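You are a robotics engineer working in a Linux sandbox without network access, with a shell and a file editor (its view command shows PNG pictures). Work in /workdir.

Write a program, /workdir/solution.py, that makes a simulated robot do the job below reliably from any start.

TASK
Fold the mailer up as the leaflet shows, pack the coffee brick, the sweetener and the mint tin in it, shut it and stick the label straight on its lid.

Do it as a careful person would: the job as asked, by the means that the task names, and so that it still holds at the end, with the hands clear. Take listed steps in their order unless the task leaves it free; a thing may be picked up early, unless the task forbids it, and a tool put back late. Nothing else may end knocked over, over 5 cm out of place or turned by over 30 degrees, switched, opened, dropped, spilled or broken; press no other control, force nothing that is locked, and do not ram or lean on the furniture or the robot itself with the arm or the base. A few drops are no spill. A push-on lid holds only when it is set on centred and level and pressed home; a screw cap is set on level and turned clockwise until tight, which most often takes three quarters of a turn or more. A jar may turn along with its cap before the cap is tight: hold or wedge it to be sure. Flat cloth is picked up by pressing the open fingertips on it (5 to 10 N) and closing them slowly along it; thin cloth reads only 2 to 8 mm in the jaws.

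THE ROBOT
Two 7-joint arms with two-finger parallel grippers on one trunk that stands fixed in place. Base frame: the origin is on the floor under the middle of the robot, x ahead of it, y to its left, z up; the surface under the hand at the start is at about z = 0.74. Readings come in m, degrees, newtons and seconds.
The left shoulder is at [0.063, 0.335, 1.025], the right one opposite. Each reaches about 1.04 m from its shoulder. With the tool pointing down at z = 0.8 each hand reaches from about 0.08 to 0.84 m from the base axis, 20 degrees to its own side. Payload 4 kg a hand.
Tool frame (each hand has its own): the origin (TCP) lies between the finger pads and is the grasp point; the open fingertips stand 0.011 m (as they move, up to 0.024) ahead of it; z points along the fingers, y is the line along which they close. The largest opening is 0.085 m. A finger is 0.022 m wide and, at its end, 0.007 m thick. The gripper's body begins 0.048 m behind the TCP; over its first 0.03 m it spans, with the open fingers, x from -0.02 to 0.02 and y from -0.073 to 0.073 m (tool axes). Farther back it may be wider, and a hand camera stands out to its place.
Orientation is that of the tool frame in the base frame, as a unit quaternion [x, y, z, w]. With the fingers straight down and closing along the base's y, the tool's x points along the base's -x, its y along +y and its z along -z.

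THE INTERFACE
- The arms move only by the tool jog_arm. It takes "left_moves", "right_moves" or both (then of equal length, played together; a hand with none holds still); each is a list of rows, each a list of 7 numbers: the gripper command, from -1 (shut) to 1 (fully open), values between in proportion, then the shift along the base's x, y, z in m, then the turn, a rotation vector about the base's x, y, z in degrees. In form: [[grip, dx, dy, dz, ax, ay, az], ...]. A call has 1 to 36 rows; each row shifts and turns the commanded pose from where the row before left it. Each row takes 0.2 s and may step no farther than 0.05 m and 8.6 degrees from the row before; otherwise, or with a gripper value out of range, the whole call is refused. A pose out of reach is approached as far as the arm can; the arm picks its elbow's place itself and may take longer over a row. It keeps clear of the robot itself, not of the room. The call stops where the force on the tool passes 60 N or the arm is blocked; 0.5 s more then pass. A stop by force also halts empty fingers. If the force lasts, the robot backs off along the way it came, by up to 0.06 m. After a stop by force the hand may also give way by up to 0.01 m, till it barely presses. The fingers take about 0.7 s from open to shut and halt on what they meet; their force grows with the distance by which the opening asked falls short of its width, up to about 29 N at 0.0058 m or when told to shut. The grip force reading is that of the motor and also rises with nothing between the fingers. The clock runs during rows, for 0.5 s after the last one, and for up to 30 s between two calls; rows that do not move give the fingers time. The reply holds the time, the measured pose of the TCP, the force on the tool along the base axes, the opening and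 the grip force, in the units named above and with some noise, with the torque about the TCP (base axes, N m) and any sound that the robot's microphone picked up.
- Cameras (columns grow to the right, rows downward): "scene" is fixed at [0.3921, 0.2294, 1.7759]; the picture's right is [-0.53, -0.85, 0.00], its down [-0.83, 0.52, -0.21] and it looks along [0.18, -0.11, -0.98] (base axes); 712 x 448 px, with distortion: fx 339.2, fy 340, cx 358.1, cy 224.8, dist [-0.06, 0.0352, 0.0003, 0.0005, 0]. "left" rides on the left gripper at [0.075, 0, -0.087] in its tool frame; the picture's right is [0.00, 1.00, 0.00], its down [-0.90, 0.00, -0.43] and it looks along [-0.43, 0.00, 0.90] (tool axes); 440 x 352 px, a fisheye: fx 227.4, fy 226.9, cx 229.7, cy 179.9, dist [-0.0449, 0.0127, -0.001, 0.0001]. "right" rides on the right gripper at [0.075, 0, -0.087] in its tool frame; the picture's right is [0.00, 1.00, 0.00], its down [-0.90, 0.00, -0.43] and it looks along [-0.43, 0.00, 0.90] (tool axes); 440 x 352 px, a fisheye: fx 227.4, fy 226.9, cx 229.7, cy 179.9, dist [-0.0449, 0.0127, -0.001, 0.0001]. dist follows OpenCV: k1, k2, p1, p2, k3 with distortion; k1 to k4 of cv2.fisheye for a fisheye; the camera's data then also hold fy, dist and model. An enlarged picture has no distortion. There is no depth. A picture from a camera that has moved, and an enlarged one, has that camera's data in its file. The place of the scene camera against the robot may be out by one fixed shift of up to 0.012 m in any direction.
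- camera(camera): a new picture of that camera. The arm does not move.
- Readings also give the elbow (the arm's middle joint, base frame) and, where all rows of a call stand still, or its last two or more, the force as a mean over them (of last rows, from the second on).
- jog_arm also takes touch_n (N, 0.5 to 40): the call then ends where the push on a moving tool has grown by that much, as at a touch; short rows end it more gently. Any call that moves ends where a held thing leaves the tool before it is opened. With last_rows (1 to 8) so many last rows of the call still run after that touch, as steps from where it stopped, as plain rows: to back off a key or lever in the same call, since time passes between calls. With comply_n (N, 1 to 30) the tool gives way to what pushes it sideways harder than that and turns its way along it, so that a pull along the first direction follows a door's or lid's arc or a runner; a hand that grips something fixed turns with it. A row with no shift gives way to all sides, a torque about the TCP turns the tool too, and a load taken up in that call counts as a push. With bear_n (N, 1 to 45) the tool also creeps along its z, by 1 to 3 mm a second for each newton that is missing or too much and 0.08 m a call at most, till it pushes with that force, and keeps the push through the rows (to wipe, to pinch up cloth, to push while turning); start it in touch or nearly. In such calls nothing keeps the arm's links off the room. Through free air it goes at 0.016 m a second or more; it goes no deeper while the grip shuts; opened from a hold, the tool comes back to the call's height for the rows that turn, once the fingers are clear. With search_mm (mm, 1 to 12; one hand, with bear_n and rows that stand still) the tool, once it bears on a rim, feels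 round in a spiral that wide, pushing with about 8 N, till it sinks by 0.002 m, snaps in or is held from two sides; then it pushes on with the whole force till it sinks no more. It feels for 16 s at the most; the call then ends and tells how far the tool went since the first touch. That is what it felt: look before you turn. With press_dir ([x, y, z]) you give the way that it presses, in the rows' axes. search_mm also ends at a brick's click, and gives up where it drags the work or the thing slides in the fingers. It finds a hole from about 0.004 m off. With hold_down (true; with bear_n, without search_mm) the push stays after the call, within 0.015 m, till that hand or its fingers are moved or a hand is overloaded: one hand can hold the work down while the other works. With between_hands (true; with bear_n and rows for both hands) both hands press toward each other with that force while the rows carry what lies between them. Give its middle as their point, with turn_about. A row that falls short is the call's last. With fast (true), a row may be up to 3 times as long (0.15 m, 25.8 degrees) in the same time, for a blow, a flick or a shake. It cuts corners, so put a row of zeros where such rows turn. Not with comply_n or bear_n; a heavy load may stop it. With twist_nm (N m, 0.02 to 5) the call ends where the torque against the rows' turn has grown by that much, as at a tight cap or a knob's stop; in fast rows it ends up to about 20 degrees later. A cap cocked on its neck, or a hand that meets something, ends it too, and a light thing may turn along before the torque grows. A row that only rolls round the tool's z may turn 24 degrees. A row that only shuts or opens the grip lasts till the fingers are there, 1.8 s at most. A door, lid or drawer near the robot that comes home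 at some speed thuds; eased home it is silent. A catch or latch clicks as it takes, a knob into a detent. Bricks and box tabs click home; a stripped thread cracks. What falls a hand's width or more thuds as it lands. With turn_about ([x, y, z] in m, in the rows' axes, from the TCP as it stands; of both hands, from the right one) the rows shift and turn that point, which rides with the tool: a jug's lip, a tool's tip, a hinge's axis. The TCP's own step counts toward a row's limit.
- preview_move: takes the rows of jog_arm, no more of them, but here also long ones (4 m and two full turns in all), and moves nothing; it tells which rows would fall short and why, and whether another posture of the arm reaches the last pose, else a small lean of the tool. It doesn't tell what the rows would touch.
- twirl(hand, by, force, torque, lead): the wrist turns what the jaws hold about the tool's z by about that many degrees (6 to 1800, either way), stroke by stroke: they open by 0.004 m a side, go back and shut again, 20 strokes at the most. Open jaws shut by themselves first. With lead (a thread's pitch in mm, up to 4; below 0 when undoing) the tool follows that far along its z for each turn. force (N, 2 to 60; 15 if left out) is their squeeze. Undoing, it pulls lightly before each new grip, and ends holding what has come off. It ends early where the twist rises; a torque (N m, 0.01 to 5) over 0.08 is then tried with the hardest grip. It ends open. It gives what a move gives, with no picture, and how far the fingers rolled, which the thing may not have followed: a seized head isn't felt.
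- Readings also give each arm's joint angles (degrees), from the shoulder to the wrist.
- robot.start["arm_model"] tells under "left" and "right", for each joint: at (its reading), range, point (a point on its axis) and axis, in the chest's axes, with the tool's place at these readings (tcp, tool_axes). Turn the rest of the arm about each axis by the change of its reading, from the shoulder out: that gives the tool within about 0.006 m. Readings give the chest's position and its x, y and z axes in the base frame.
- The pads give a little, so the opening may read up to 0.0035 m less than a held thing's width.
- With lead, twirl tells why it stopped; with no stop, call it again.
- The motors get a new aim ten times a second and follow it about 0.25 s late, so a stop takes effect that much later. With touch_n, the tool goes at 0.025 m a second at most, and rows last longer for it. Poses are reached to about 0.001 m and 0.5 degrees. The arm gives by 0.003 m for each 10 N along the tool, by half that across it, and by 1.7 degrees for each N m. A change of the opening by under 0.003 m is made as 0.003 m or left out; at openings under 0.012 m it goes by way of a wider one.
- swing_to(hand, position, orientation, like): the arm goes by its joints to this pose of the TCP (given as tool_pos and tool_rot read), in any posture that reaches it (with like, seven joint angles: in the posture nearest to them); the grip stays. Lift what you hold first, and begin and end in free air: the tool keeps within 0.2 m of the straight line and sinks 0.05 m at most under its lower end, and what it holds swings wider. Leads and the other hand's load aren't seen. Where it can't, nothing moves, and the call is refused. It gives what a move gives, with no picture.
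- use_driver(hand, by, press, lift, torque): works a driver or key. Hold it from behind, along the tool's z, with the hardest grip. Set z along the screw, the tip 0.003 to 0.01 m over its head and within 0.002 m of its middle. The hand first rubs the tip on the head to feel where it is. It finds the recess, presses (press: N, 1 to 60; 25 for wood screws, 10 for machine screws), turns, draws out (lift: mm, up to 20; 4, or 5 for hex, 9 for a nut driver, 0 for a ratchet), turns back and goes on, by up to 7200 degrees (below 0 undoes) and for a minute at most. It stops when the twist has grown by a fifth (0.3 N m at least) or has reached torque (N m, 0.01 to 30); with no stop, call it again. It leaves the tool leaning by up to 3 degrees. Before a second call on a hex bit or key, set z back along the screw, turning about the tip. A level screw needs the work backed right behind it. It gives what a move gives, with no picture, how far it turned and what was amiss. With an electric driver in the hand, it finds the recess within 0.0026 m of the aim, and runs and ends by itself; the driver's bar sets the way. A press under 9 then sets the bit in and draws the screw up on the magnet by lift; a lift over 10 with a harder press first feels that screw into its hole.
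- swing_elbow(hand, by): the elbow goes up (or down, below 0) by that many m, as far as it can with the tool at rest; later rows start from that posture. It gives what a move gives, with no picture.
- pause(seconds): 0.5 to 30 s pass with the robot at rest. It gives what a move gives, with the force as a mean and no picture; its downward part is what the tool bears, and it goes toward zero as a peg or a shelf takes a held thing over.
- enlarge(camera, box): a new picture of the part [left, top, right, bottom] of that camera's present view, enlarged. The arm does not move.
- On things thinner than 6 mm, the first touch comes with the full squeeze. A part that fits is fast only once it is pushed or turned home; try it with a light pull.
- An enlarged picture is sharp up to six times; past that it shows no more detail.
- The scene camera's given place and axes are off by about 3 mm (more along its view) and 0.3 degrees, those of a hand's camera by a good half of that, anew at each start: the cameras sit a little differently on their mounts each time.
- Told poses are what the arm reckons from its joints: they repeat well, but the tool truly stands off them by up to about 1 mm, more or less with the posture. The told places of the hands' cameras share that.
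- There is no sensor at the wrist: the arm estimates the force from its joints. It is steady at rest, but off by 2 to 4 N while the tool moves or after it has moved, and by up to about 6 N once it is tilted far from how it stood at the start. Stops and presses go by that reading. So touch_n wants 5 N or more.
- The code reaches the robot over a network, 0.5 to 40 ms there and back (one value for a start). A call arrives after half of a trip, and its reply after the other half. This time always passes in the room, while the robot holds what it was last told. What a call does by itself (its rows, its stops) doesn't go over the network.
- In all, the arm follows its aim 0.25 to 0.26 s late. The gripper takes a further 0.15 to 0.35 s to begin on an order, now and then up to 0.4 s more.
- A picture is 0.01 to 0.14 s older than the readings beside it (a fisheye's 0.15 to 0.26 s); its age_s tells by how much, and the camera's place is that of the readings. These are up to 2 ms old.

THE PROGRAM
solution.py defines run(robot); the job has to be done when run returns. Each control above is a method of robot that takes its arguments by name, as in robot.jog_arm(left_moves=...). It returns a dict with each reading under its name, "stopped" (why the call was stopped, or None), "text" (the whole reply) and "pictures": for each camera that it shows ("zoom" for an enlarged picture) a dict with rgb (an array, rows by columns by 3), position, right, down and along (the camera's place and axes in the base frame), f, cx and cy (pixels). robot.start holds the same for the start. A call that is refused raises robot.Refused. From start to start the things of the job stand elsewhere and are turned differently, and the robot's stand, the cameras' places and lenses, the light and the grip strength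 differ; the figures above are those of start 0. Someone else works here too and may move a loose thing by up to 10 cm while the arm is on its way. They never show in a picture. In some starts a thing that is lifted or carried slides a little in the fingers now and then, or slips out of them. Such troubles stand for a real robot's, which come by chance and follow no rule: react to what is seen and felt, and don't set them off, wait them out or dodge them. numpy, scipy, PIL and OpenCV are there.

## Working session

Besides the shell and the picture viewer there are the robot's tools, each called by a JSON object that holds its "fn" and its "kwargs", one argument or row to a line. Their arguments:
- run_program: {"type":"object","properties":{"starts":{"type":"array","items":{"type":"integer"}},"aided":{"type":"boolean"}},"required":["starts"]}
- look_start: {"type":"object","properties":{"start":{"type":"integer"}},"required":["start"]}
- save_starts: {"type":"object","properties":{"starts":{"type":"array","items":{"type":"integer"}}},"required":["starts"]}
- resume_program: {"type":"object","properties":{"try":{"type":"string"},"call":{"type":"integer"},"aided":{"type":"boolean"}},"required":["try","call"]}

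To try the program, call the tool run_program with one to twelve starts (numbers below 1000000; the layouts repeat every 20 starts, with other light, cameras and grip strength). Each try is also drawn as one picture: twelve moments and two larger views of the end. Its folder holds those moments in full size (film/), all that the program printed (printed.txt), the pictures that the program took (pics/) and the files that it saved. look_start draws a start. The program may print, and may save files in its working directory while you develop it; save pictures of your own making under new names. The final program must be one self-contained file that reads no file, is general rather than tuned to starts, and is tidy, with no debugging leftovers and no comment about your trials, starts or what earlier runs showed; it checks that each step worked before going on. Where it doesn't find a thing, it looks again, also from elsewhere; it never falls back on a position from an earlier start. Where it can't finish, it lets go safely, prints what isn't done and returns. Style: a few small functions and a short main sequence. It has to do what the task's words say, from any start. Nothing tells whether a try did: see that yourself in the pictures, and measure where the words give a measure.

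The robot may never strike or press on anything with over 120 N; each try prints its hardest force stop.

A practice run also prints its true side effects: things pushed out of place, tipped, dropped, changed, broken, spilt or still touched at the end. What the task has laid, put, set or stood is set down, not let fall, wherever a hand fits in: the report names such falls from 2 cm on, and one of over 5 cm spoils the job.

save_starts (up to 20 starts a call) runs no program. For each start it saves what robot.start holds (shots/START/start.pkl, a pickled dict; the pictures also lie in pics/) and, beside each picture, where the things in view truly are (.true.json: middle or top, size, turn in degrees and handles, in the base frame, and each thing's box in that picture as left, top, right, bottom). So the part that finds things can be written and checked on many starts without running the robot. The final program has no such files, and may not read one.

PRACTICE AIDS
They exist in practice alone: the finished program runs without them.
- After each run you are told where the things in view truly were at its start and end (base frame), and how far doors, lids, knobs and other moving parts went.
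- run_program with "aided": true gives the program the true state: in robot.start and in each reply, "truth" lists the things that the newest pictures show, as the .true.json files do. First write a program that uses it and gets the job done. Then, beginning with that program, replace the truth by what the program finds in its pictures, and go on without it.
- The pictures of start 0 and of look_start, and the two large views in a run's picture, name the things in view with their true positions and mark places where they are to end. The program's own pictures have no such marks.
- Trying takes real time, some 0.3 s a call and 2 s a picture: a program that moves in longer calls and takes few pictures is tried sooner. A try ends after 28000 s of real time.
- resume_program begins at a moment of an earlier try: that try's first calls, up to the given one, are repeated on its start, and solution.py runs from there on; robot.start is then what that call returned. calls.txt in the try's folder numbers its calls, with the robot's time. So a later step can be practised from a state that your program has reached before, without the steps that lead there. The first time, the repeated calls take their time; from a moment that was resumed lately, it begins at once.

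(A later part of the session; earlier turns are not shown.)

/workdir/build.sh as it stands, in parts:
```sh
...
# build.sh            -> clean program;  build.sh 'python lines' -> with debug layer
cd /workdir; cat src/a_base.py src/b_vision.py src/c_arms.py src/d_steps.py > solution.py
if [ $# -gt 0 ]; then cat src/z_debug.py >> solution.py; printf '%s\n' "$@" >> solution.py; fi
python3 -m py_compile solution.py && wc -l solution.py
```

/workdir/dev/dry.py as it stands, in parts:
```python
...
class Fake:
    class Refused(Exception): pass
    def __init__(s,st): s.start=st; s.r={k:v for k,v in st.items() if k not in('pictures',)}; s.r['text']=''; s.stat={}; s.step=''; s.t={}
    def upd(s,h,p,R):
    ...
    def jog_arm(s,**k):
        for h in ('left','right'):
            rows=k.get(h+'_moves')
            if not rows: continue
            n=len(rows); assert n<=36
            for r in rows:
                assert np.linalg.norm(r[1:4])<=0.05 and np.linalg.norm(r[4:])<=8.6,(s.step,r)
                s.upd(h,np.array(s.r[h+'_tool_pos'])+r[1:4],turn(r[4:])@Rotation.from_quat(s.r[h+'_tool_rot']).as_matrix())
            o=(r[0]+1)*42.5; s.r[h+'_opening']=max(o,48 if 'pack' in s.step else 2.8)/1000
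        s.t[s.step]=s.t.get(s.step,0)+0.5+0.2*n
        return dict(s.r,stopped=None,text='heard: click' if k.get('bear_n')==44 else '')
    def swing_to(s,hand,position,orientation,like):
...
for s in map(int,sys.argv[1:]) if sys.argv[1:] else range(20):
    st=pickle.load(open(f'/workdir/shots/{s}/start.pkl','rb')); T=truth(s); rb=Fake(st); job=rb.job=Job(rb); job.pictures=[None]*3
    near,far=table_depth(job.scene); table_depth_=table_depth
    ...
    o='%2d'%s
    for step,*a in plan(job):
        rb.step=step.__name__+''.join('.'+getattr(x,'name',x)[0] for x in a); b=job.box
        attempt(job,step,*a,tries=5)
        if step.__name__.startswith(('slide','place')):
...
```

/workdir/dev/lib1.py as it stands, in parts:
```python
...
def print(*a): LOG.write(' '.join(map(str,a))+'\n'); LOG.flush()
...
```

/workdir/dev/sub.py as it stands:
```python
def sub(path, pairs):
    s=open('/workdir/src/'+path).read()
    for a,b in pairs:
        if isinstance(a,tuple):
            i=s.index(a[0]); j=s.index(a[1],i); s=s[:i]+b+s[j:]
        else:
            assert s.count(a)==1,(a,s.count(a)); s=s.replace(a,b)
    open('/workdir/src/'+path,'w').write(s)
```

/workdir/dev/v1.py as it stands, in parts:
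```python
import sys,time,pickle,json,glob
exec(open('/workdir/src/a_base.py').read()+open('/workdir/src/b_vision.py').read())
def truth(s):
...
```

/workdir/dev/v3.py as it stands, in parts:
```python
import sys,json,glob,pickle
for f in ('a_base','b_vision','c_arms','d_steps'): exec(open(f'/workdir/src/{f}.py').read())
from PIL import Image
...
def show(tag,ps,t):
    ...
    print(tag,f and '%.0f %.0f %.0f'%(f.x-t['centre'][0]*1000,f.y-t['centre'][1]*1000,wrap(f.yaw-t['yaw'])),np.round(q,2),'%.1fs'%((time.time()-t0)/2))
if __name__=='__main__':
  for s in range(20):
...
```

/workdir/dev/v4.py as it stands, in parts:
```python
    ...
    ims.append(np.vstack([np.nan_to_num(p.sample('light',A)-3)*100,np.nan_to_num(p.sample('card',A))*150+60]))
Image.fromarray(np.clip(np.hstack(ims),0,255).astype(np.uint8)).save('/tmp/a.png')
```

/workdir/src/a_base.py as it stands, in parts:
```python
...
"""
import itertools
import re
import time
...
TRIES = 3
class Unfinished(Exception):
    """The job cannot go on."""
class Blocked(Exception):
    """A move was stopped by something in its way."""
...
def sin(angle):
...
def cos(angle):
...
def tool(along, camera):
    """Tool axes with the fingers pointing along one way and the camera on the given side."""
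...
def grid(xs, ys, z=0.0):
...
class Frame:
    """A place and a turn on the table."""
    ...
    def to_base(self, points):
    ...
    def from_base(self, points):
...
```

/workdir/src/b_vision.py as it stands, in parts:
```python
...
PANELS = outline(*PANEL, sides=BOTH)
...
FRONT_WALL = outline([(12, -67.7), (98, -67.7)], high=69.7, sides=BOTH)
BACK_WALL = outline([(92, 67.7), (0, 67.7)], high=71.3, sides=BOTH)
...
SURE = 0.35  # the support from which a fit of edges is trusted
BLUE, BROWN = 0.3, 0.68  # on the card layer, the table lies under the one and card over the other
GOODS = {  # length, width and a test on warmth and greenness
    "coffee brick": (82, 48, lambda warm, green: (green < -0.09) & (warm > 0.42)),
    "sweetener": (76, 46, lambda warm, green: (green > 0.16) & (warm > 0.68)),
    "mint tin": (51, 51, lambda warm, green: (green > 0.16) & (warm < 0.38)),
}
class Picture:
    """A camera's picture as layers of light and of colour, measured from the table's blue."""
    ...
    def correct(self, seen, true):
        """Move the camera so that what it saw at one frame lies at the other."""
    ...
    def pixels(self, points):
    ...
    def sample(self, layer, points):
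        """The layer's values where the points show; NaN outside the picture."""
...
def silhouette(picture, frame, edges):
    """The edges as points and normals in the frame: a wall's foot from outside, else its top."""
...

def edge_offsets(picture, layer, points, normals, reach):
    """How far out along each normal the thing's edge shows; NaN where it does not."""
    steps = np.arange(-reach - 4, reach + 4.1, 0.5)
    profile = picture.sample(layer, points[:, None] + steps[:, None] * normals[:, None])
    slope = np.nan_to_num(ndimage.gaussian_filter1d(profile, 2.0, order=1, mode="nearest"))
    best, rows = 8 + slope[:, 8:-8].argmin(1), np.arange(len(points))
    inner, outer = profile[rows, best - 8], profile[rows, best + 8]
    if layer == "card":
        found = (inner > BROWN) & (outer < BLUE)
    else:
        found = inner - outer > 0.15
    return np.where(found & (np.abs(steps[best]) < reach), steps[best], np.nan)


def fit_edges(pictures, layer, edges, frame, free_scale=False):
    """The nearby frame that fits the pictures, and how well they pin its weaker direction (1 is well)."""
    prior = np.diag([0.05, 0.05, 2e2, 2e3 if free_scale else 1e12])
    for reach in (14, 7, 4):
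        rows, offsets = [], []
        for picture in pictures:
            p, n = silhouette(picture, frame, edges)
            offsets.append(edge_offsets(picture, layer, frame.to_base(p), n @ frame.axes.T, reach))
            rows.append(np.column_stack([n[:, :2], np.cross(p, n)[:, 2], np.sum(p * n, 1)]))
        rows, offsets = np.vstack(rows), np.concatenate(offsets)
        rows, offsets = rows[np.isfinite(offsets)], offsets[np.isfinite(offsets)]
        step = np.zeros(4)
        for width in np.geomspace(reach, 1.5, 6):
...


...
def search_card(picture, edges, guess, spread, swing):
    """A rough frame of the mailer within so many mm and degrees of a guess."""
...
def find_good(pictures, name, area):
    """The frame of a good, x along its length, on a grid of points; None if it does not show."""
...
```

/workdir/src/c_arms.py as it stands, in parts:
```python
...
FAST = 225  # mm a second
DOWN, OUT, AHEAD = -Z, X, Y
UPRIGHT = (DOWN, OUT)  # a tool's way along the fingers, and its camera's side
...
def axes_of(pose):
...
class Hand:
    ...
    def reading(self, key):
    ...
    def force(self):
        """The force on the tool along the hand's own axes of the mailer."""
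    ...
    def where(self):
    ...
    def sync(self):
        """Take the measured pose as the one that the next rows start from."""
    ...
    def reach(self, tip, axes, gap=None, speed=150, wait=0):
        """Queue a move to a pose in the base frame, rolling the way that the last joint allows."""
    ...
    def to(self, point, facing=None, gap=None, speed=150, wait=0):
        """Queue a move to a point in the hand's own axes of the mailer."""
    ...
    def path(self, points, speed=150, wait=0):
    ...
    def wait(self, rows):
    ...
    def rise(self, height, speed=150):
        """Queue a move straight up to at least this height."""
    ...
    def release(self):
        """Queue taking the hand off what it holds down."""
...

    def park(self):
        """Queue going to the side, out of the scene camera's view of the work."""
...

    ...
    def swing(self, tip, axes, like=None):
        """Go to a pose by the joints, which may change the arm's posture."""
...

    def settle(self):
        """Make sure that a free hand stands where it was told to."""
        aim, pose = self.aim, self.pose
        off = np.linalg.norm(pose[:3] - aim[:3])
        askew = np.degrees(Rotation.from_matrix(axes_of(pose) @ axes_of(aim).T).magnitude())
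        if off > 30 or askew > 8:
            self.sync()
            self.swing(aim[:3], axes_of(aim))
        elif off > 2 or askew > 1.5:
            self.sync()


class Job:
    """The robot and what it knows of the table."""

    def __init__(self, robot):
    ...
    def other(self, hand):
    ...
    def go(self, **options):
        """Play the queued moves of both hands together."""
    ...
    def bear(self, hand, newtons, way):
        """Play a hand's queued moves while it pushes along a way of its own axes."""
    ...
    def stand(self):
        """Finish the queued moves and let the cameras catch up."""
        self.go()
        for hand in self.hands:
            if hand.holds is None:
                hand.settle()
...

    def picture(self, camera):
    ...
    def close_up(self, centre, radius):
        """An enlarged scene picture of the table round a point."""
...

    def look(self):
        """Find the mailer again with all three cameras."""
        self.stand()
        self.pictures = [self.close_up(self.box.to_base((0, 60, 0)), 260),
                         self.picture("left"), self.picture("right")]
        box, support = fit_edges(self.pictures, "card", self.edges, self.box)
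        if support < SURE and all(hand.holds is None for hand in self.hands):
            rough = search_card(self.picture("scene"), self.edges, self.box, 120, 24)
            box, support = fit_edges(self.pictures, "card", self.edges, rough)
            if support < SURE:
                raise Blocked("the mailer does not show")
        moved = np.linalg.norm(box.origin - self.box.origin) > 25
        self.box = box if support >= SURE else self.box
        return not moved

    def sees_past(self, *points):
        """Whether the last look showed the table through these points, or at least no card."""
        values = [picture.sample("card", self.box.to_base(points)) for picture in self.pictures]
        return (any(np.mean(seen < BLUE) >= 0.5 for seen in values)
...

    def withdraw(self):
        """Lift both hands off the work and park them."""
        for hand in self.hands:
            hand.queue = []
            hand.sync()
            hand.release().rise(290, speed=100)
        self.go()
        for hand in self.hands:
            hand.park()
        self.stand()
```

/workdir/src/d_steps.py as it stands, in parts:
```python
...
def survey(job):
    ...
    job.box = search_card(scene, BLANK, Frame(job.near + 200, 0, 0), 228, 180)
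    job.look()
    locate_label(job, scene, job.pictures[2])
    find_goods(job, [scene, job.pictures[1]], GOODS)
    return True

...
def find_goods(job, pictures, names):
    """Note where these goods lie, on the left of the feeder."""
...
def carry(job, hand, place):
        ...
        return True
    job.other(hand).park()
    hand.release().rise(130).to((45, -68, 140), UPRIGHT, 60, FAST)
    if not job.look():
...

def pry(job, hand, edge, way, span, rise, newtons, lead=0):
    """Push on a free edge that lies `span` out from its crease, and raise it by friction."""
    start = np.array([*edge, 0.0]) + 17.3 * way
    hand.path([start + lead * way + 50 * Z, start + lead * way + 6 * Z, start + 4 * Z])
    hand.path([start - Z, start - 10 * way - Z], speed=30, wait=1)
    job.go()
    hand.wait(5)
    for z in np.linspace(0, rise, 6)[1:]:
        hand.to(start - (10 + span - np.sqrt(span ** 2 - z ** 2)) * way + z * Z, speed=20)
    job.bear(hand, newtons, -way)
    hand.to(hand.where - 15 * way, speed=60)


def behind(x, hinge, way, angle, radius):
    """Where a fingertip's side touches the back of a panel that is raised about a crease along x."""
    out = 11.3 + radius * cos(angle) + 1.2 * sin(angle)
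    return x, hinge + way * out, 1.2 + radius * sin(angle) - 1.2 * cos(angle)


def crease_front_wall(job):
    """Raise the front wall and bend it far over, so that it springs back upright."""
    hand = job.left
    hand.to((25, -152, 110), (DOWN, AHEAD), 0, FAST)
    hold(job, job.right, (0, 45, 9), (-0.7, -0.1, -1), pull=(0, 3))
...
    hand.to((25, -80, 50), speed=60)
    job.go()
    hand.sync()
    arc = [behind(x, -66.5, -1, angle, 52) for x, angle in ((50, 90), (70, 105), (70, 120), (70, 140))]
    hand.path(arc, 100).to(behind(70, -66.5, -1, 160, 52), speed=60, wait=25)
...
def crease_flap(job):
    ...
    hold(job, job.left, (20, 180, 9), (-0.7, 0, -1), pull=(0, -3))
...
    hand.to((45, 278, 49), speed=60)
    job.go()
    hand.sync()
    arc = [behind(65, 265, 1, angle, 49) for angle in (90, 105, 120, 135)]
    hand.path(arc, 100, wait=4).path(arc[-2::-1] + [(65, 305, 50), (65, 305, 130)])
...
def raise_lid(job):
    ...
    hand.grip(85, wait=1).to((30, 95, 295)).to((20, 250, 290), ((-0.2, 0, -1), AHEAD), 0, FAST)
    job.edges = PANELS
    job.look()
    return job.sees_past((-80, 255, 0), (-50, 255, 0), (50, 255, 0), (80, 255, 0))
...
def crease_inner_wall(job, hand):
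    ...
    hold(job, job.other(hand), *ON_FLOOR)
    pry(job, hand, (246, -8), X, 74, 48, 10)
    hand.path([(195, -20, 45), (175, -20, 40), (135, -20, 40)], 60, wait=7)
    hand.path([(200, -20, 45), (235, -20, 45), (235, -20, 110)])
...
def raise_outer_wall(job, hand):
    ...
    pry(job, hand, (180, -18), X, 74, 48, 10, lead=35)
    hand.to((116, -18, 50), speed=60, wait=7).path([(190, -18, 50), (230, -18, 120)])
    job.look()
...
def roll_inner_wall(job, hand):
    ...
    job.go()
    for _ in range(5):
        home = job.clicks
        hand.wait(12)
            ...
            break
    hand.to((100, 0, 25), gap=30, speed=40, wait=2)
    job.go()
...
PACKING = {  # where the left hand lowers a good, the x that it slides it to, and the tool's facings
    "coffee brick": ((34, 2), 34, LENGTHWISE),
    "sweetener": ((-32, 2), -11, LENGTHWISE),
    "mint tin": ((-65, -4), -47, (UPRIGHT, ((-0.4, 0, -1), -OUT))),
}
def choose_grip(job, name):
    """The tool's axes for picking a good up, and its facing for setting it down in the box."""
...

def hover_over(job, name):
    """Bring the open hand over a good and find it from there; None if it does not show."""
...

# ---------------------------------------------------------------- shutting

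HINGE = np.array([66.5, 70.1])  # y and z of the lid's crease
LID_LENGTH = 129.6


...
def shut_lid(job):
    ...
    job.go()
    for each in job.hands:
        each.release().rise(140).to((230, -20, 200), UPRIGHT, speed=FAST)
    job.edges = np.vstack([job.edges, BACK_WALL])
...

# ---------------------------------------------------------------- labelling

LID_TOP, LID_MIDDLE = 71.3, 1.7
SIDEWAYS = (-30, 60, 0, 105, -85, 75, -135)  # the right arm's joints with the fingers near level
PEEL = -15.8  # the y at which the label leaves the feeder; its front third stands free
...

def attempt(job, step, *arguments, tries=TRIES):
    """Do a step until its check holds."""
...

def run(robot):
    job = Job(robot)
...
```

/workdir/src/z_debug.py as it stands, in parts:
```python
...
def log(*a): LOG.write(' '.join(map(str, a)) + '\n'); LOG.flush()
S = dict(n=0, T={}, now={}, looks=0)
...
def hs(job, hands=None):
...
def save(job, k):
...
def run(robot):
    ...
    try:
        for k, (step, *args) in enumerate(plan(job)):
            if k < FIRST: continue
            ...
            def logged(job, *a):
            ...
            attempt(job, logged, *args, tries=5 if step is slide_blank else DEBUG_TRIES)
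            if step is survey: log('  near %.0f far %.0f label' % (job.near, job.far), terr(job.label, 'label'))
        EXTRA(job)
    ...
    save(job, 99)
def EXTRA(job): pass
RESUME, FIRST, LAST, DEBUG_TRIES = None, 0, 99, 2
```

```bash
cd /workdir && cat > dev/lk.py <<'E'
# lk.py run/lookNN ... : overlay of edge samples (green found, red not) on the pictures of a look
import sys,pickle
for f in ('a_base','b_vision'): exec(open(f'/workdir/src/{f}.py').read())
from PIL import Image
def load(a):
    L=pickle.load(open(f'/workdir/runs/{a}.pkl','rb')); P=[Picture(d) for d in L['pics']]; P[0].correct(*[Frame(*c) for c in L['corr']]); return L,P
if __name__=='__main__':
  rows=[]
  for a in sys.argv[1:]:
    L,P=load(a); box=Frame(*L['box']); ims=[]
    for p in P:
        im=np.array(p.data['rgb']).astype(np.uint8).copy(); k=440/im.shape[0]; im=cv2.resize(im,None,fx=k,fy=k)
        pt,n=silhouette(p,box,L['edges']); o=edge_offsets(p,'card',box.to_base(pt),n@box.axes.T,7); u,v=p.pixels(box.to_base(pt))
        for x,y,e in zip(u,v,o):
            if np.isfinite(x): cv2.circle(im,(int((x+.5)*k),int((y+.5)*k)),1,(0,255,0) if np.isfinite(e) else (255,0,0),-1)
        ims.append(im[:440]); 
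    r=np.hstack(ims); rows.append(np.pad(r,((0,0),(0,max(0,1700-r.shape[1])),(0,0)))[:,:1700])
  Image.fromarray(np.vstack(rows)).save('/tmp/a.png')
E
python3 dev/lk.py 083_start9/look14 083_start19/look16 083_start19/look14; grep -A6 "== 25" runs/083_start19/log.txt | cut -c1-200;  grep -B3 "== 24" runs/083_start19/log.txt | cut -c1-200; grep -A5 "== 24" runs/083_start19/log.txt | cut -c1-200
```

```text
== 25 fold_wing right #219 t=490
   STOP #220 stopped in row 4 (right hand): the held thing left the tool; the commanded pose is now the measured one
   TEXT #221 right hand SHORT: row 26 (row 26: joint 6, 7 at its end; short by 0.001 m and 3.0 degrees)
    . #221 t=499 l 134,-16,141 e0,-1,-0 F-4,1,1 o60.0 j29,36,45,106,-60,72,-44 | r 240,33,200 e0,-7,0 F3,0,2 o0.0 j-24,111,-161,91,-94,-117,175
   swing #222 t=508 -36,46,-33,89,-33,65,118
  look31 #225 t=508 512,29,-90 err 2.9,-2.2,-0.1 q=1.36 bw=89 fw=90 lbe=90 lfe=90 liw=92 llw=90 low=90 lwt=88 rwt=83 tf=66
    . #226 t=510 l 104,-15,68 e0,-0,1 F-3,2,4 o60.0 j29,44,39,109,-70,65,-38
    . #208 t=462 r 104,-15,62 e2,3,17 F12,-2,36 o62.0 j-29,63,-66,106,-137,-33,41
    . #210 t=471 l 230,-0,269 e-0,-0,-1 F-0,1,1 o60.4 j52,36,76,84,-34,87,-67
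  look29 #213 t=471 512,27,-90 err 2.6,-2.6,-0.5 q=1.07 bw=90 fw=90 lwt=88 riw=96 row=90 rwt=83 tf=66
== 24 fold_wing left #213 t=471
== 24 fold_wing left #213 t=471
    . #216 t=490 l 220,-21,190 e0,-1,-0 F-1,2,1 o0.0 j-12,32,19,114,-65,75,146
  look30 #219 t=490 512,30,-90 err 2.6,-1.2,0.1 q=1.79 bw=88 fw=90 llw=90 lwt=88 riw=96 row=90 rwt=83 tf=66
  sees True 0.1 0.0 0.0 | 0.0 0.1 0.1 | 1.3 0.6 0.1 |
== 25 fold_wing right #219 t=490
   STOP #220 stopped in row 4 (right hand): the held thing left the tool; the commanded pose is now the measured one
```

View /tmp/a.png

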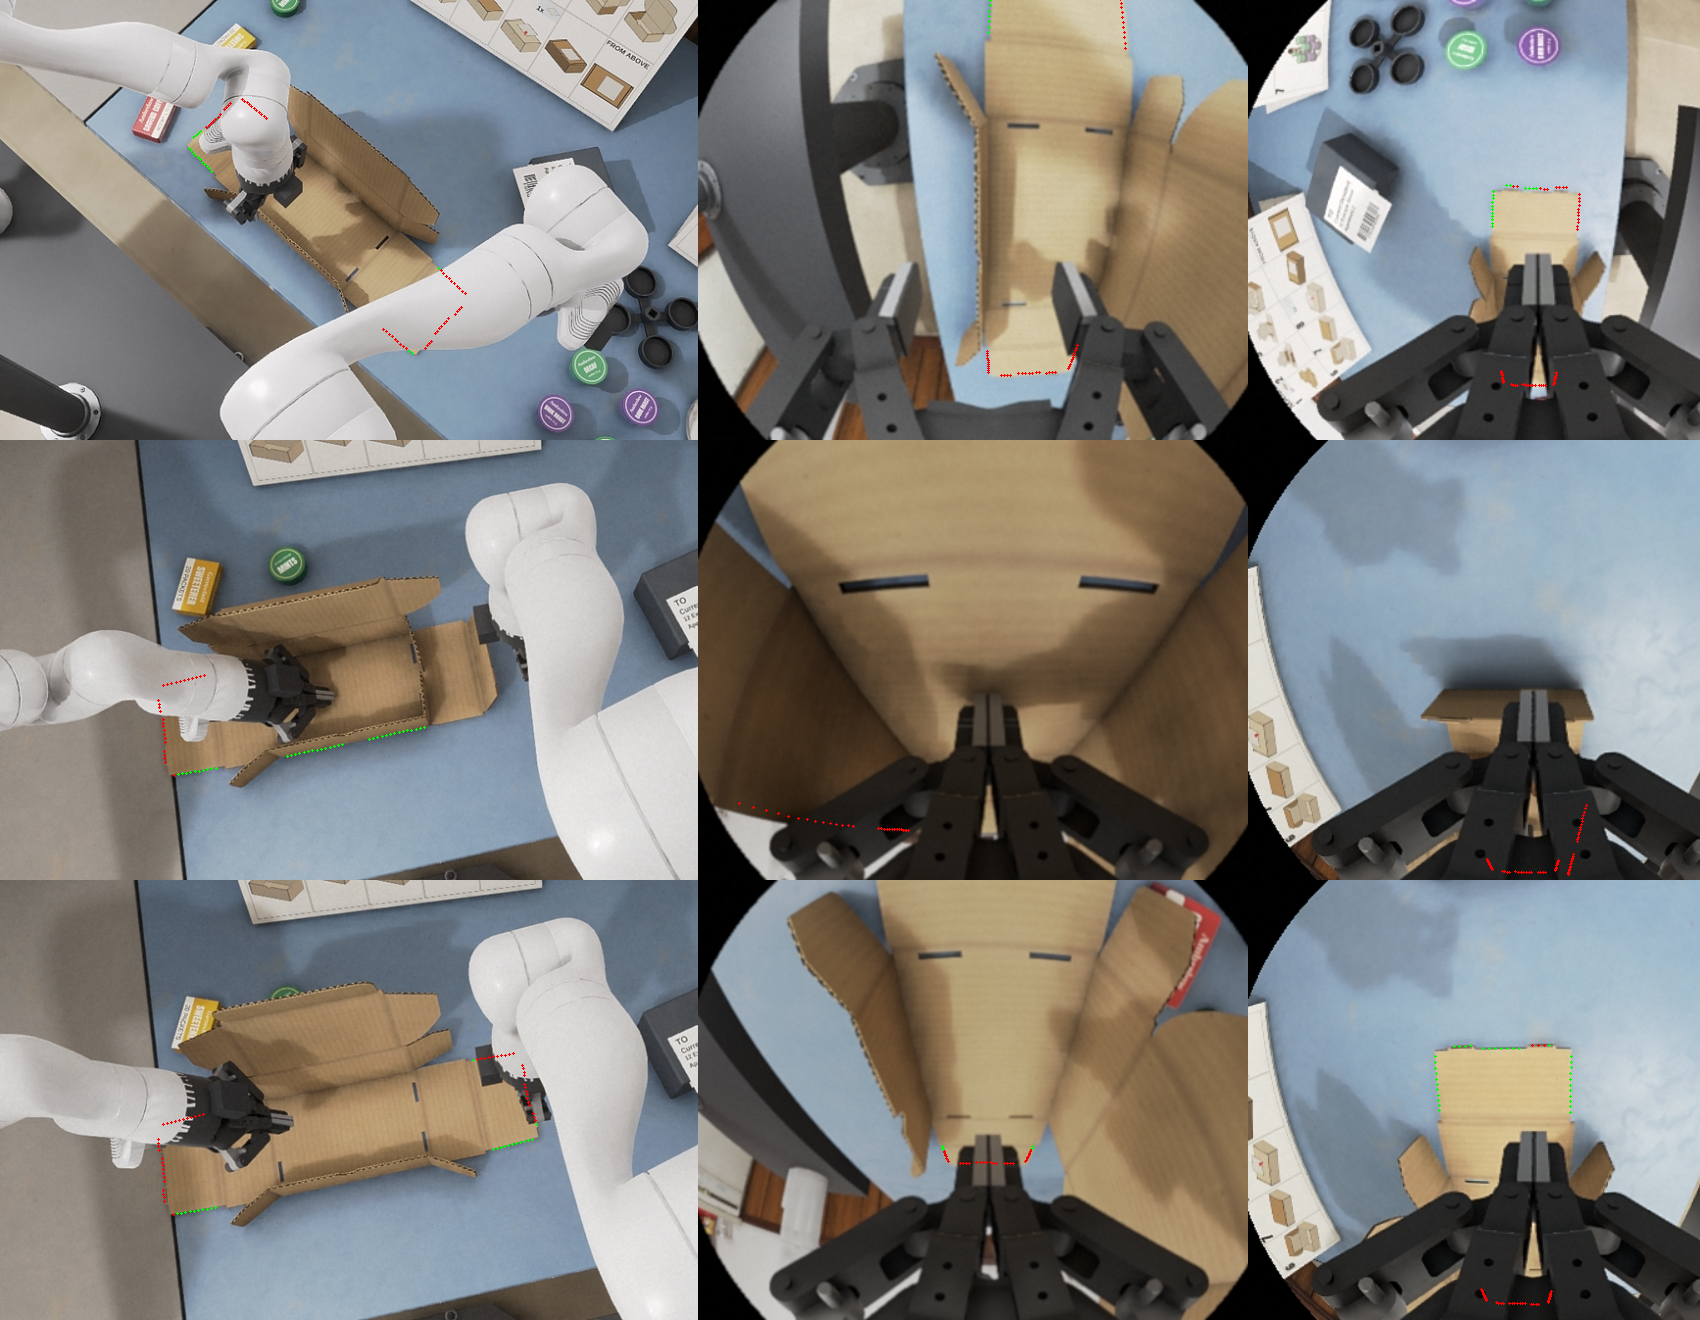

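```bash
cd /workdir && cat > dev/v5.py <<'E'
import glob,sys
exec(open('/workdir/dev/lk.py').read().split("if __name__")[0])
files=[f[len('/workdir/runs/'):-4] for f in sorted(glob.glob('/workdir/runs/08[2-9]*/look*.pkl'))]
src=open('/workdir/src/b_vision.py').read(); eo=src[src.index('def edge_offsets'):src.index('def fit_edges')]
D=[]
for a in files:
    L,P=load(a)
    if L['corr'][0][0]==0 or 'mailer' not in L['T']: continue
    t=L['T']['mailer']; D.append((a,L['edges'],P,Frame(t['centre'][0]*1000,t['centre'][1]*1000,t['yaw'])))
print(len(D))
for test in sys.argv[1:]:
    exec(eo.replace("(inner > BROWN) & (outer < BLUE)",test)); rng=np.random.default_rng(0); R=[]; W=[]
    for a,e,P,t in D:
        g=Frame(t.x+rng.uniform(-6,6),t.y+rng.uniform(-6,6),t.yaw+rng.uniform(-1.5,1.5)); f,q=fit_edges(P,'card',e,g)
        R.append((q,np.hypot(f.x-t.x,f.y-t.y),abs(f.yaw-t.yaw)))
        b=rng.uniform(0,360); d=rng.uniform(35,100); f,q=fit_edges(P,'card',e,Frame(t.x+d*cos(b),t.y+d*sin(b),t.yaw+rng.uniform(-10,10)))
        W.append(q if np.hypot(f.x-t.x,f.y-t.y)>8 else 0)
    R=np.array(R); ok=R[:,0]>.35
    print(test,'| q pct',np.percentile(R[:,0],[2,5,10,50]).round(2),'low',(~ok).sum(),'err',np.percentile(R[ok,1],[50,90,100]).round(1),np.percentile(R[ok,2],[50,90,100]).round(1),'wrong q',np.sort(W)[-3:].round(2))
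print([(D[i][0][3:],round(R[i,0],2),round(R[i,1])) for i in range(len(D)) if R[i,0]<.4 or R[i,1]>4.5])
E
python3 dev/v5.py "(inner > BROWN) & (outer < BLUE)" "(inner > .6) & (inner-outer > .35)" "(inner > .55) & (inner-outer > .3) & (outer<.7)" "(inner > .6) & (inner-outer > .4)& (outer<.55)" 
```

```text
130
(inner > BROWN) & (outer < BLUE) | q pct [0.23 0.47 0.66 1.07] low 4 err [1.4 3.  4.2] [0.3 0.5 0.9] wrong q [0.11 0.11 0.2 ]
(inner > .6) & (inner-outer > .35) | q pct [0.5  0.7  0.85 1.18] low 0 err [1.5 3.1 4.1] [0.3 0.5 0.7] wrong q [0.47 0.64 0.71]
(inner > .55) & (inner-outer > .3) & (outer<.7) | q pct [0.43 0.62 0.78 1.2 ] low 2 err [1.4 3.  4.1] [0.3 0.5 0.7] wrong q [0.2 0.2 0.2]
(inner > .6) & (inner-outer > .4)& (outer<.55) | q pct [0.43 0.5  0.71 1.16] low 2 err [1.4 3.  4.2] [0.3 0.5 0.8] wrong q [0.13 0.14 0.2 ]
[('_start19/look16', np.float64(0.0), 4), ('_start19/look17', np.float64(0.0), 3)]
```

```bash
cd /workdir && cat > dev/jl.py <<'E'
import sys,re
for a in sys.argv[1:]:
    step='';last={}
    for l in open(f'/workdir/runs/{a}/log.txt'):
        if l.startswith('=='): step=' '.join(l.split()[1:3])
        for m in re.finditer(r'\b([lr]) (-?\d+,-?\d+,-?\d+) e\S+ F\S+ o\S+ j(\S+)',l):
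            j=list(map(int,m.group(3).split(',')))
            if len(j)==7 and (j[5]<15 or abs(j[2])>85 or abs(j[6])>160 or j[3]>138 or j[1]>80 or abs(j[4])>140) and last.get(m.group(1))!=step: print(a[4:],step,m.group(1),m.group(2),j); last[m.group(1)]=step
E
python3 dev/jl.py 083_start19 083_start4 083_start9 083_start8 082_start13 082_start3; sed -n '/== 12/,/== 13/p;/== 18/,/== 20/p' runs/083_start19/log.txt | cut -c1-150 | grep -v good
```

```text
start19 5 raise_lid l 199,19,13 [-15, 48, -38, 125, -19, 8, -81]
start19 8 fold_ears l 24,-5,9 [-10, 51, -35, 113, -14, 14, -88]
start19 12 roll_inner_wall r 100,-0,13 [18, 46, -36, 116, -95, -40, 62]
start19 13 place_for_side r 47,-70,135 [19, 36, -38, 94, -155, -59, 24]
start19 14 fold_ears r 55,-5,114 [-45, 52, -68, 110, -154, -40, 62]
start19 19 pack r 248,-62,284 [-69, 28, -88, 99, -152, -80, 67]
start19 19 pack l 265,-21,48 [62, 32, 29, 128, -1, 7, -43]
start19 20 pack r 236,-97,270 [-68, 28, -87, 101, -152, -79, 66]
start19 20 pack l 265,-21,49 [67, 33, 36, 129, -30, 8, -16]
start19 21 pack r 235,-97,270 [-68, 28, -87, 101, -152, -79, 66]
start19 22 place_for_lid r 126,-80,194 [-42, 30, -75, 109, -148, -67, 48]
start19 22 place_for_lid l 522,-28,267 [59, 21, 90, 104, -21, 76, -54]
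start19 23 fold_flap r 135,-14,142 [-35, 56, -75, 103, -144, -45, 45]
start19 25 fold_wing r 240,33,200 [-24, 111, -161, 91, -94, -117, 175]
start19 28 lay_label r 29,-50,200 [9, 34, -5, 142, -131, 63, -126]
start4 12 roll_inner_wall r 100,-0,12 [20, 53, -46, 108, -97, -52, 63]
start4 13 place_for_side r 46,-70,135 [22, 43, -46, 86, -148, -65, 15]
start4 14 fold_ears r 55,-5,115 [-42, 52, -68, 110, -154, -40, 59]
start4 19 pack r 268,-66,284 [-69, 28, -88, 98, -152, -81, 66]
start4 19 pack l 264,-20,48 [53, 30, 20, 130, -137, -6, 96]
start4 20 pack l 279,-40,150 [44, 12, 6, 127, -151, -28, 114]
start4 20 pack r 255,-97,270 [-68, 28, -87, 101, -152, -79, 66]
start4 21 pack r 255,-97,270 [-68, 28, -87, 101, -152, -79, 66]
start4 22 place_for_lid r 44,-65,144 [-25, 35, -68, 113, -142, -53, 32]
start4 23 fold_flap r 134,-15,141 [-35, 57, -76, 103, -143, -46, 44]
start4 25 fold_wing r 239,31,201 [-24, 111, -161, 92, -94, -117, 175]
start9 1 slide_blank r -227,25,0 [35, 32, -1, 139, 5, 10, -50]
start8 1 slide_blank r 158,-106,0 [27, 33, 2, 134, -4, 14, -111]
== 12 roll_inner_wall right #109 t=225
   STOP #111 stopped in row 8 (right hand): the held thing left the tool; the commanded pose is now the measured one
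   STOP #112 stopped in row 12 (right hand): the held thing left the tool; the commanded pose is now the measured one
    . #113 t=243 r 100,-0,13 e0,-0,8 F6,-2,20 o9.6 j18,46,-36,116,-95,-40,62
    . #114 t=246 r 100,-0,12 e0,-0,7 F11,-8,43 o9.6 j18,46,-36,116,-95,-40,61
    . #115 t=249 r 99,0,12 e-0,0,-0 F9,-9,40 o9.6 j18,46,-36,116,-94,-40,61
    . #116 t=252 r 99,0,12 e-0,0,-0 F9,-8,41 o9.6 j18,46,-36,116,-94,-40,61
    . #117 t=255 r 99,1,12 e-0,0,-0 F9,-8,44 o9.6 j18,46,-36,116,-94,-40,61
    . #118 t=258 r 99,1,11 e-0,0,-0 F10,-6,45 o9.6 j18,46,-36,116,-94,-39,61
   TEXT #119 heard: click, click
    . #119 t=259 r 98,-0,10 e-2,-0,-15 F0,2,12 o30.4 j18,46,-36,116,-94,-39,61
== 13 place_for_side left #119 t=259
== 18 roll_inner_wall left #152 t=343
   STOP #154 stopped in row 21 (left hand): the held thing left the tool; the commanded pose is now the measured one
    . #155 t=359 l 98,2,11 e-1,2,6 F2,-2,18 o9.2 j67,46,24,103,-4,19,-47
    . #156 t=362 l 97,3,11 e-2,3,6 F4,-2,46 o9.2 j67,46,24,103,-4,19,-47
   TEXT #157 heard: click, click
    . #157 t=365 l 96,5,9 e-2,1,-1 F5,-7,40 o9.2 j66,46,24,103,-4,19,-47
    . #158 t=368 l 94,5,9 e-1,1,-1 F3,6,41 o9.6 j65,46,23,102,-4,19,-46
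    . #159 t=369 l 101,0,10 e1,0,-15 F-7,9,15 o30.0 j67,46,25,104,-4,18,-48
== 19 pack coffee brick #159 t=369
    . #160 t=372 l 284,-45,141 e4,-5,-9 F-2,1,1 o80.4 j64,15,34,127,7,21,-36 | r 248,-62,284 e-1,4,14 F2,0,1 o0.0 j-69,28,-88,99,-152,-80,67
  look23 #163 t=372 475,-137,-85 err 2.0,-2.6,0.2 q=1.00 lbe=90 lfe=90 liw=91 low=90 lwt=88 rwt=84 tf=26
    . #165 t=378 l 282,133,130 e-0,-1,-0 F-1,2,-0 o80.4 j52,54,50,69,-18,76,-97
    . #167 t=382 l 278,142,48 e-0,-0,0 F0,2,1 o48.0 j51,61,48,70,-22,68,-98
    . #168 t=386 l 265,-21,48 e0,-1,0 F-1,1,0 o48.0 j62,32,29,128,-1,7,-43
    . #169 t=388 l 34,2,76 e0,-0,1 F-1,2,2 o48.0 j75,47,33,88,-7,39,-54
    . #170 t=390 l 34,1,10 e0,-1,1 F2,2,4 o48.0 j74,53,30,89,-9,32,-55
== 20 pack sweetener #170 t=390
```

```bash
cd /workdir && python3 - <<'E'
exec(open('dev/sub.py').read())
sub('b_vision.py',[
("found = (inner > BROWN) & (outer < BLUE)","found = (inner > 0.55) & (outer < np.minimum(0.7, inner - 0.3))"),
("prior = np.diag([0.05, 0.05, 2e2,","prior = np.diag([0.3, 0.3, 1e3,"),
])
sub('c_arms.py',[
(("    def settle(self):","class Job:"),'''    def settle(self):
        """Make sure that a free hand stands where it was told to, with its wrist the right way over."""
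        aim, pose = self.aim, self.pose
        off = np.linalg.norm(pose[:3] - aim[:3])
        askew = np.degrees(Rotation.from_matrix(axes_of(pose) @ axes_of(aim).T).magnitude())
        if off > 2 or askew > 1.5:
            self.sync()
        if off > 30 or askew > 8 or self.reading("joint angles")[5] < 0:
            parked = self.park().goal
            self.swing(parked[:3], axes_of(parked))
            self.reach((*aim[:2], max(150, aim[2])), axes_of(aim), speed=FAST).reach(aim[:3], axes_of(aim))
            self.job.go()


'''),
("    def park(self):",'''    def give_way(self, other):
        """Queue waiting till the other hand has left the mailer."""
        over = [np.linalg.norm((pose[:3] - self.job.box.origin)[:2]) < 130 for pose, _ in other.queue]
        return self.wait(sum(over) - len(self.queue))

    def park(self):'''),
(("    def look(self):","    def sees_past("),'''    def look(self):
        """Find the mailer again with all three cameras; False if it is not where it was."""
        self.stand()
        self.pictures = [self.close_up(self.box.to_base((0, 60, 0)), 260),
                         self.picture("left"), self.picture("right")]
        box, support = fit_edges(self.pictures, "card", self.edges, self.box)
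        if support < SURE:
            if any(hand.holds for hand in self.hands):
                return True
            rough = search_card(self.picture("scene"), self.edges, self.box, 120, 24)
            box, support = fit_edges(self.pictures, "card", self.edges, rough)
        if support < SURE:
            raise Blocked("the mailer does not show")
        moved = np.linalg.norm(box.origin - self.box.origin) > 25
        self.box = box
        return not moved

'''),
(("    def withdraw(self):","        for hand in self.hands:\n            hand.park()"),'''    def withdraw(self):
        """Lift both hands off the work and park them."""
        for hand in self.hands:
            hand.queue = []
            hand.sync()
            hand.release().rise(290, speed=100)
        self.go()
'''),
])
sub('d_steps.py',[
("    job.other(hand).park()\n    hand.release().rise(130).to(","    other = job.other(hand).park()\n    hand.release().rise(130).give_way(other).to("),
(("def pry(job","def behind("),'''def pry(job, hand, edge, way, span, rise, newtons, lead=0):
    """Push on a free edge that lies `span` out from its crease, and raise it by friction."""
    start = np.array([*edge, 0.0]) + 17.3 * way
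    hand.path([start + lead * way + 50 * Z, start + lead * way + 6 * Z, start + 4 * Z])
    hand.path([start - Z, start - 10 * way - Z], speed=30, wait=1)
    job.go()
    hand.wait(5)
    for z in np.linspace(0, rise, 5)[1:]:
        hand.to(start - (10 + span - np.sqrt(span ** 2 - z ** 2)) * way + z * Z, speed=20)
    job.bear(hand, newtons, -way)


def stand_up(job, hand, edge, way, span):
    """Pry a flat panel twice, as the first time only softens its crease, and push it upright."""
    pry(job, hand, edge, way, span, span / 2, 14)
    hand.to(hand.where + 25 * way, wait=1)
    job.go()
    hand.sync()
    pry(job, hand, edge, way, span, span * 0.67, 12)
    hand.path([hand.where - 15 * way + 3 * Z, (*edge, span * 0.73) - (span - 12) * way], speed=60)
    job.go()
    hand.sync()


'''),
("    pry(job, hand, (25, -135), -Y, 68.5, 58, 14)\n    hand.to((25, -80, 50), speed=60)\n    job.go()\n    hand.sync()\n","    stand_up(job, hand, (25, -135), -Y, 68.5)\n"),
("    pry(job, hand, (45, 328.5), Y, 63.5, 54, 14)\n    hand.to((45, 278, 49), speed=60)\n    job.go()\n    hand.sync()\n","    stand_up(job, hand, (45, 328.5), Y, 63.5)\n"),
("X, 74, 48, 10)\n    hand.path([(195,","X, 74, 47, 10)\n    hand.path([hand.where - 15 * X, (195,"),
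("    hand.to((116, -18, 50), speed=60, wait=7)","    hand.path([hand.where - 15 * X, (116, -18, 50)], 60, wait=7)"),
(("    for _ in range(5):\n        home","    hand.to((100, 0, 25), gap=30"),'''    for gap in (0, 13, 0, 0, 16, 0):
        if job.clicks < 2:
            hand.grip(gap, wait=11)
            job.bear(hand, 44, DOWN)
'''),
("    job.edges = PANELS\n","    job.edges = np.vstack([PANELS, FRONT_WALL])\n"),
(("    for each in job.hands:\n        each.release().rise(140)","# ---------------------------------------------------------------- labelling"),'''    hand.rise(140).to((230, -20, 200), UPRIGHT, speed=FAST)
    job.left.release().rise(140).to((190, -20, 170), ((-1, 0, -1), OUT), speed=FAST)
    job.edges = np.vstack([job.edges, BACK_WALL])
    job.look()
    lid, over = (job.pictures[1].sample("card", job.box.to_base(grid((x,), (-45, -30, -15), z)))
                 for x, z in ((40, LID_TOP), (92, LID_TOP + 14)))
    return np.median(over) < 0.7 * np.median(lid)


'''),
("LID_TOP, LID_MIDDLE = 71.3, 1.7\n",""),
("LID_LENGTH = 129.6\n","LID_LENGTH, LID_TOP, LID_MIDDLE = 129.6, 71.3, 1.7\n"),
("    job.look()\n    right.reach(*grip(70))","    job.look()\n    if right.opening < 0.15:\n        raise Unfinished(\"the label has slipped out of the fingers\")\n    right.reach(*grip(70))"),
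(("def hover_over(","# ---------------------------------------------------------------- shutting"),'''def locate_good(job, name):
    """Search for a good, from other places too."""
    places = [(380, 380, 270), (620, 230, 250), (480, 80, 300)]
    find_goods(job, [job.picture("scene"), job.pictures[1]], list(job.goods))
    while job.goods[name] is None:
        if not places:
            raise Blocked(f"the {name} does not show")
        place = places.pop(0)
        job.left.rise(place[2]).reach(place, tool(DOWN, Y), speed=FAST)
        job.stand()
        find_goods(job, [job.picture("scene"), job.picture("left")], [name])


def hover_over(job, name):
    """Bring the open hand over a good and find it from there; None if it does not show."""
    span = np.arange(-150, 151, 1.0)
    for _ in range(TRIES):
        axes, _ = choose_grip(job, name)
        last = job.goods[name]
        job.left.reach(last.origin + 130 * Z, axes, 80, FAST)
        job.stand()
        good = find_good([job.picture("left")], name, grid(last.x + span, last.y + span, 15))
        if good is None:
            return None
        job.goods[name] = good
        if np.linalg.norm(good.origin - last.origin) < 25:
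            return choose_grip(job, name)
    return None


def pick(job, name):
    """Take a good by its long sides; the facing to set it down with, or None if it is not held."""
    hand, grip = job.left, hover_over(job, name)
    if grip is None:
        return None
    axes, facing = grip
    spot = job.goods[name].origin
    hand.reach(spot + 60 * Z, axes).reach(spot + 7 * Z, axes, speed=120).grip(0).rise(48, 100)
    job.go()
    if abs(hand.opening - GOODS[name][1]) < 8:
        return facing
    hand.reach(spot + 8 * Z, axes, speed=60).grip(85)
    return None


def set_down(job, name, facing):
    """Carry the held good low to the box and set it down, on whatever lies there if need be."""
    hand, ((x, y), slid, _) = job.left, PACKING[name]
    for points in ([(265, 0, 48)], [(170, -20, 102), (x, y - 25, 102), (x, y, 75)]):
        hand.to(points[0], facing).path(points[1:])
        job.go()
        if hand.opening < 15:
            return False
    free = hand.force[2]
    hand.to((x, y, 25), speed=80)
    job.go()
    if hand.force[2] < free + 8:
        hand.to((x, y, 10), speed=80).to((slid, y, 10), speed=50).to((slid, y, 9), wait=1)
        job.go()
    held = hand.opening > 15
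    hand.grip(hand.opening + 6, wait=1).rise(80).to((hand.where[0], y - 35, 130))
    job.go()
    return held


def pack(job, name):
    """Put a good in the box, beside those that are in."""
    job.right.park()
    job.left.release().rise(130).to((280, -40, 150), UPRIGHT, 80, FAST)
    job.look()
    locate_good(job, name)
    x, y, _ = job.box.from_base(job.goods[name].origin)
    if abs(x) > 95 or abs(y) > 66:
        facing = pick(job, name)
        if facing is None or not set_down(job, name, facing):
            return False
    del job.goods[name]
    return True


'''),
(("def attempt(job","def run(robot)"),'''def attempt(job, placing, step, *arguments):
    """Do a step until its check holds; after a mishap, put the mailer in its place again."""
    trouble, upset = "its check failed", False
    for _ in range(2 * TRIES if step in (slide_blank, pack) else TRIES):
        try:
            if upset and placing and placing[0] is not step and not placing[0](job, *placing[1:]):
                continue
            upset = False
            if step(job, *arguments):
                return
        except Blocked as blocked:
            trouble, upset = str(blocked), True
            job.withdraw()
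    raise Unfinished(trouble)


def plan(job):
    """The steps in the leaflet's order, each after the one that places the mailer for it."""
    stages = [[(survey,)], [(slide_blank,), (crease_front_wall,)],
              [(place_for_flap,), (crease_flap,), (raise_lid,), (crease_back_wall,)]]
    for hand in (job.right, job.left):
        stages.append([(step, hand) for step in (place_for_side, fold_ears, square_walls,
                                                 crease_inner_wall, raise_outer_wall, roll_inner_wall)])
    stages += [[(pack, name)] for name in PACKING]
    stages.append([(place_for_lid,), (fold_flap,), (fold_wing, job.left), (fold_wing, job.right)])
    stages += [[(step,)] for step in (shut_lid, take_label, lay_label, press_label)]
    return [(stage[0], *step) for stage in stages for step in stage]


'''),
])
s=open('src/d_steps.py').read()
s=s[:s.index("def run(robot)")]+'''def give_up(job, steps, trouble):
    """Say what is left, set down what is held, and take the hands away."""
    print(f"Not done: {', '.join(step[1].__name__ for step in steps)} ({trouble})")
    with contextlib.suppress(Blocked):
        job.withdraw()


def run(robot):
    job = Job(robot)
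    steps = plan(job)
    try:
        while steps:
            attempt(job, *steps[0])
            steps.pop(0)
    except (Unfinished, Blocked) as trouble:
        give_up(job, steps, trouble)
'''
s=s.replace("if upset and placing and placing[0] is not step","if upset and placing[0] is not step")
open('src/d_steps.py','w').write(s)
sub('a_base.py',[("import itertools\n","import contextlib\nimport itertools\n")])
sub('z_debug.py',[(("        for k, (step, *args)","            if step is survey"),'''        for k, (placing, step, *args) in enumerate(plan(job)):
            if k < FIRST: continue
            if k > LAST: break
            save(job, k); S['k'] = k
            attempt(job, placing, step, *args)
'''),
("def EXTRA(job)",'''def logged(step):
    def inner(job, *a):
        log('== %d %s %s #%d t=%.0f' % (S['k'], step.__name__, ' '.join(getattr(x, 'name', str(x)) for x in a), S['n'], job.readings['clock']))
        S['tries'] = S.get('tries', 0) + 1 if S.get('last') == S['k'] else 1; S['last'] = S['k']
        if S['tries'] > DEBUG_TRIES + 2 * (step.__name__ in ('slide_blank', 'pack')): raise Unfinished('debug tries')
        try: r = step(job, *a)
        except Blocked as e: log('  BLOCKED', str(e)[:150], hs(job)); raise
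        if not r: log('  FAILED')
        return r
    inner.__name__ = step.__name__
    return inner
for _n in 'survey slide_blank crease_front_wall place_for_flap crease_flap raise_lid crease_back_wall place_for_side fold_ears square_walls crease_inner_wall raise_outer_wall roll_inner_wall pack place_for_lid fold_flap fold_wing shut_lid take_label lay_label press_label'.split(): globals()[_n] = logged(globals()[_n])
def EXTRA(job)'''),("None, 0, 99, 2","None, 0, 99, 3")])
s=open('dev/dry.py').read().replace("for step,*a in plan(job)","for pl,step,*a in plan(job)").replace("attempt(job,step,*a,tries=5)","attempt(job,pl,step,*a)").replace("job.pictures=[None]*3","job.pictures=[type('P',(),dict(sample=lambda s,l,p:1-p[...,2]/86))()]*3").replace("max(o,48 if 'pack' in s.step else 2.8)","max(o,48 if 'pack' in s.step else 2.8)").replace("s.r['text']=''","s.r['text']=''; s.r['left_contact_force']=[0,0,0]").replace("text='heard: click'","text='heard: click, click'")
open('dev/dry.py','w').write(s)
E
python3 dev/dry.py 19 | cut -c1-900
```

```text
19 395,-115(c0) 375,-120(c1) 470,80(c183) 470,-80(c75) 510,30(c0) t=505 fold_flap/l:466-721,122 take_label/r:512-535,172 lay_label/r:258-307,257 press_label/r:261-466,257
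{'survey': 8, 'slide_blank': 9, 'crease_front_wall': 31, 'place_for_flap': 9, 'crease_flap': 26, 'raise_lid': 23, 'crease_back_wall': 15, 'place_for_side.r': 10, 'fold_ears.r': 28, 'square_walls.r': 13, 'crease_inner_wall.r': 14, 'raise_outer_wall.r': 12, 'roll_inner_wall.r': 18, 'place_for_side.l': 11, 'fold_ears.l': 28, 'square_walls.l': 13, 'crease_inner_wall.l': 14, 'raise_outer_wall.l': 12, 'roll_inner_wall.l': 18, 'pack.c': 22, 'pack.s': 20, 'pack.m': 18, 'place_for_lid': 8, 'fold_flap': 14, 'fold_wing.l': 16, 'fold_wing.r': 20, 'shut_lid': 22, 'take_label': 15, 'lay_label': 19, 'press_label': 21}
```

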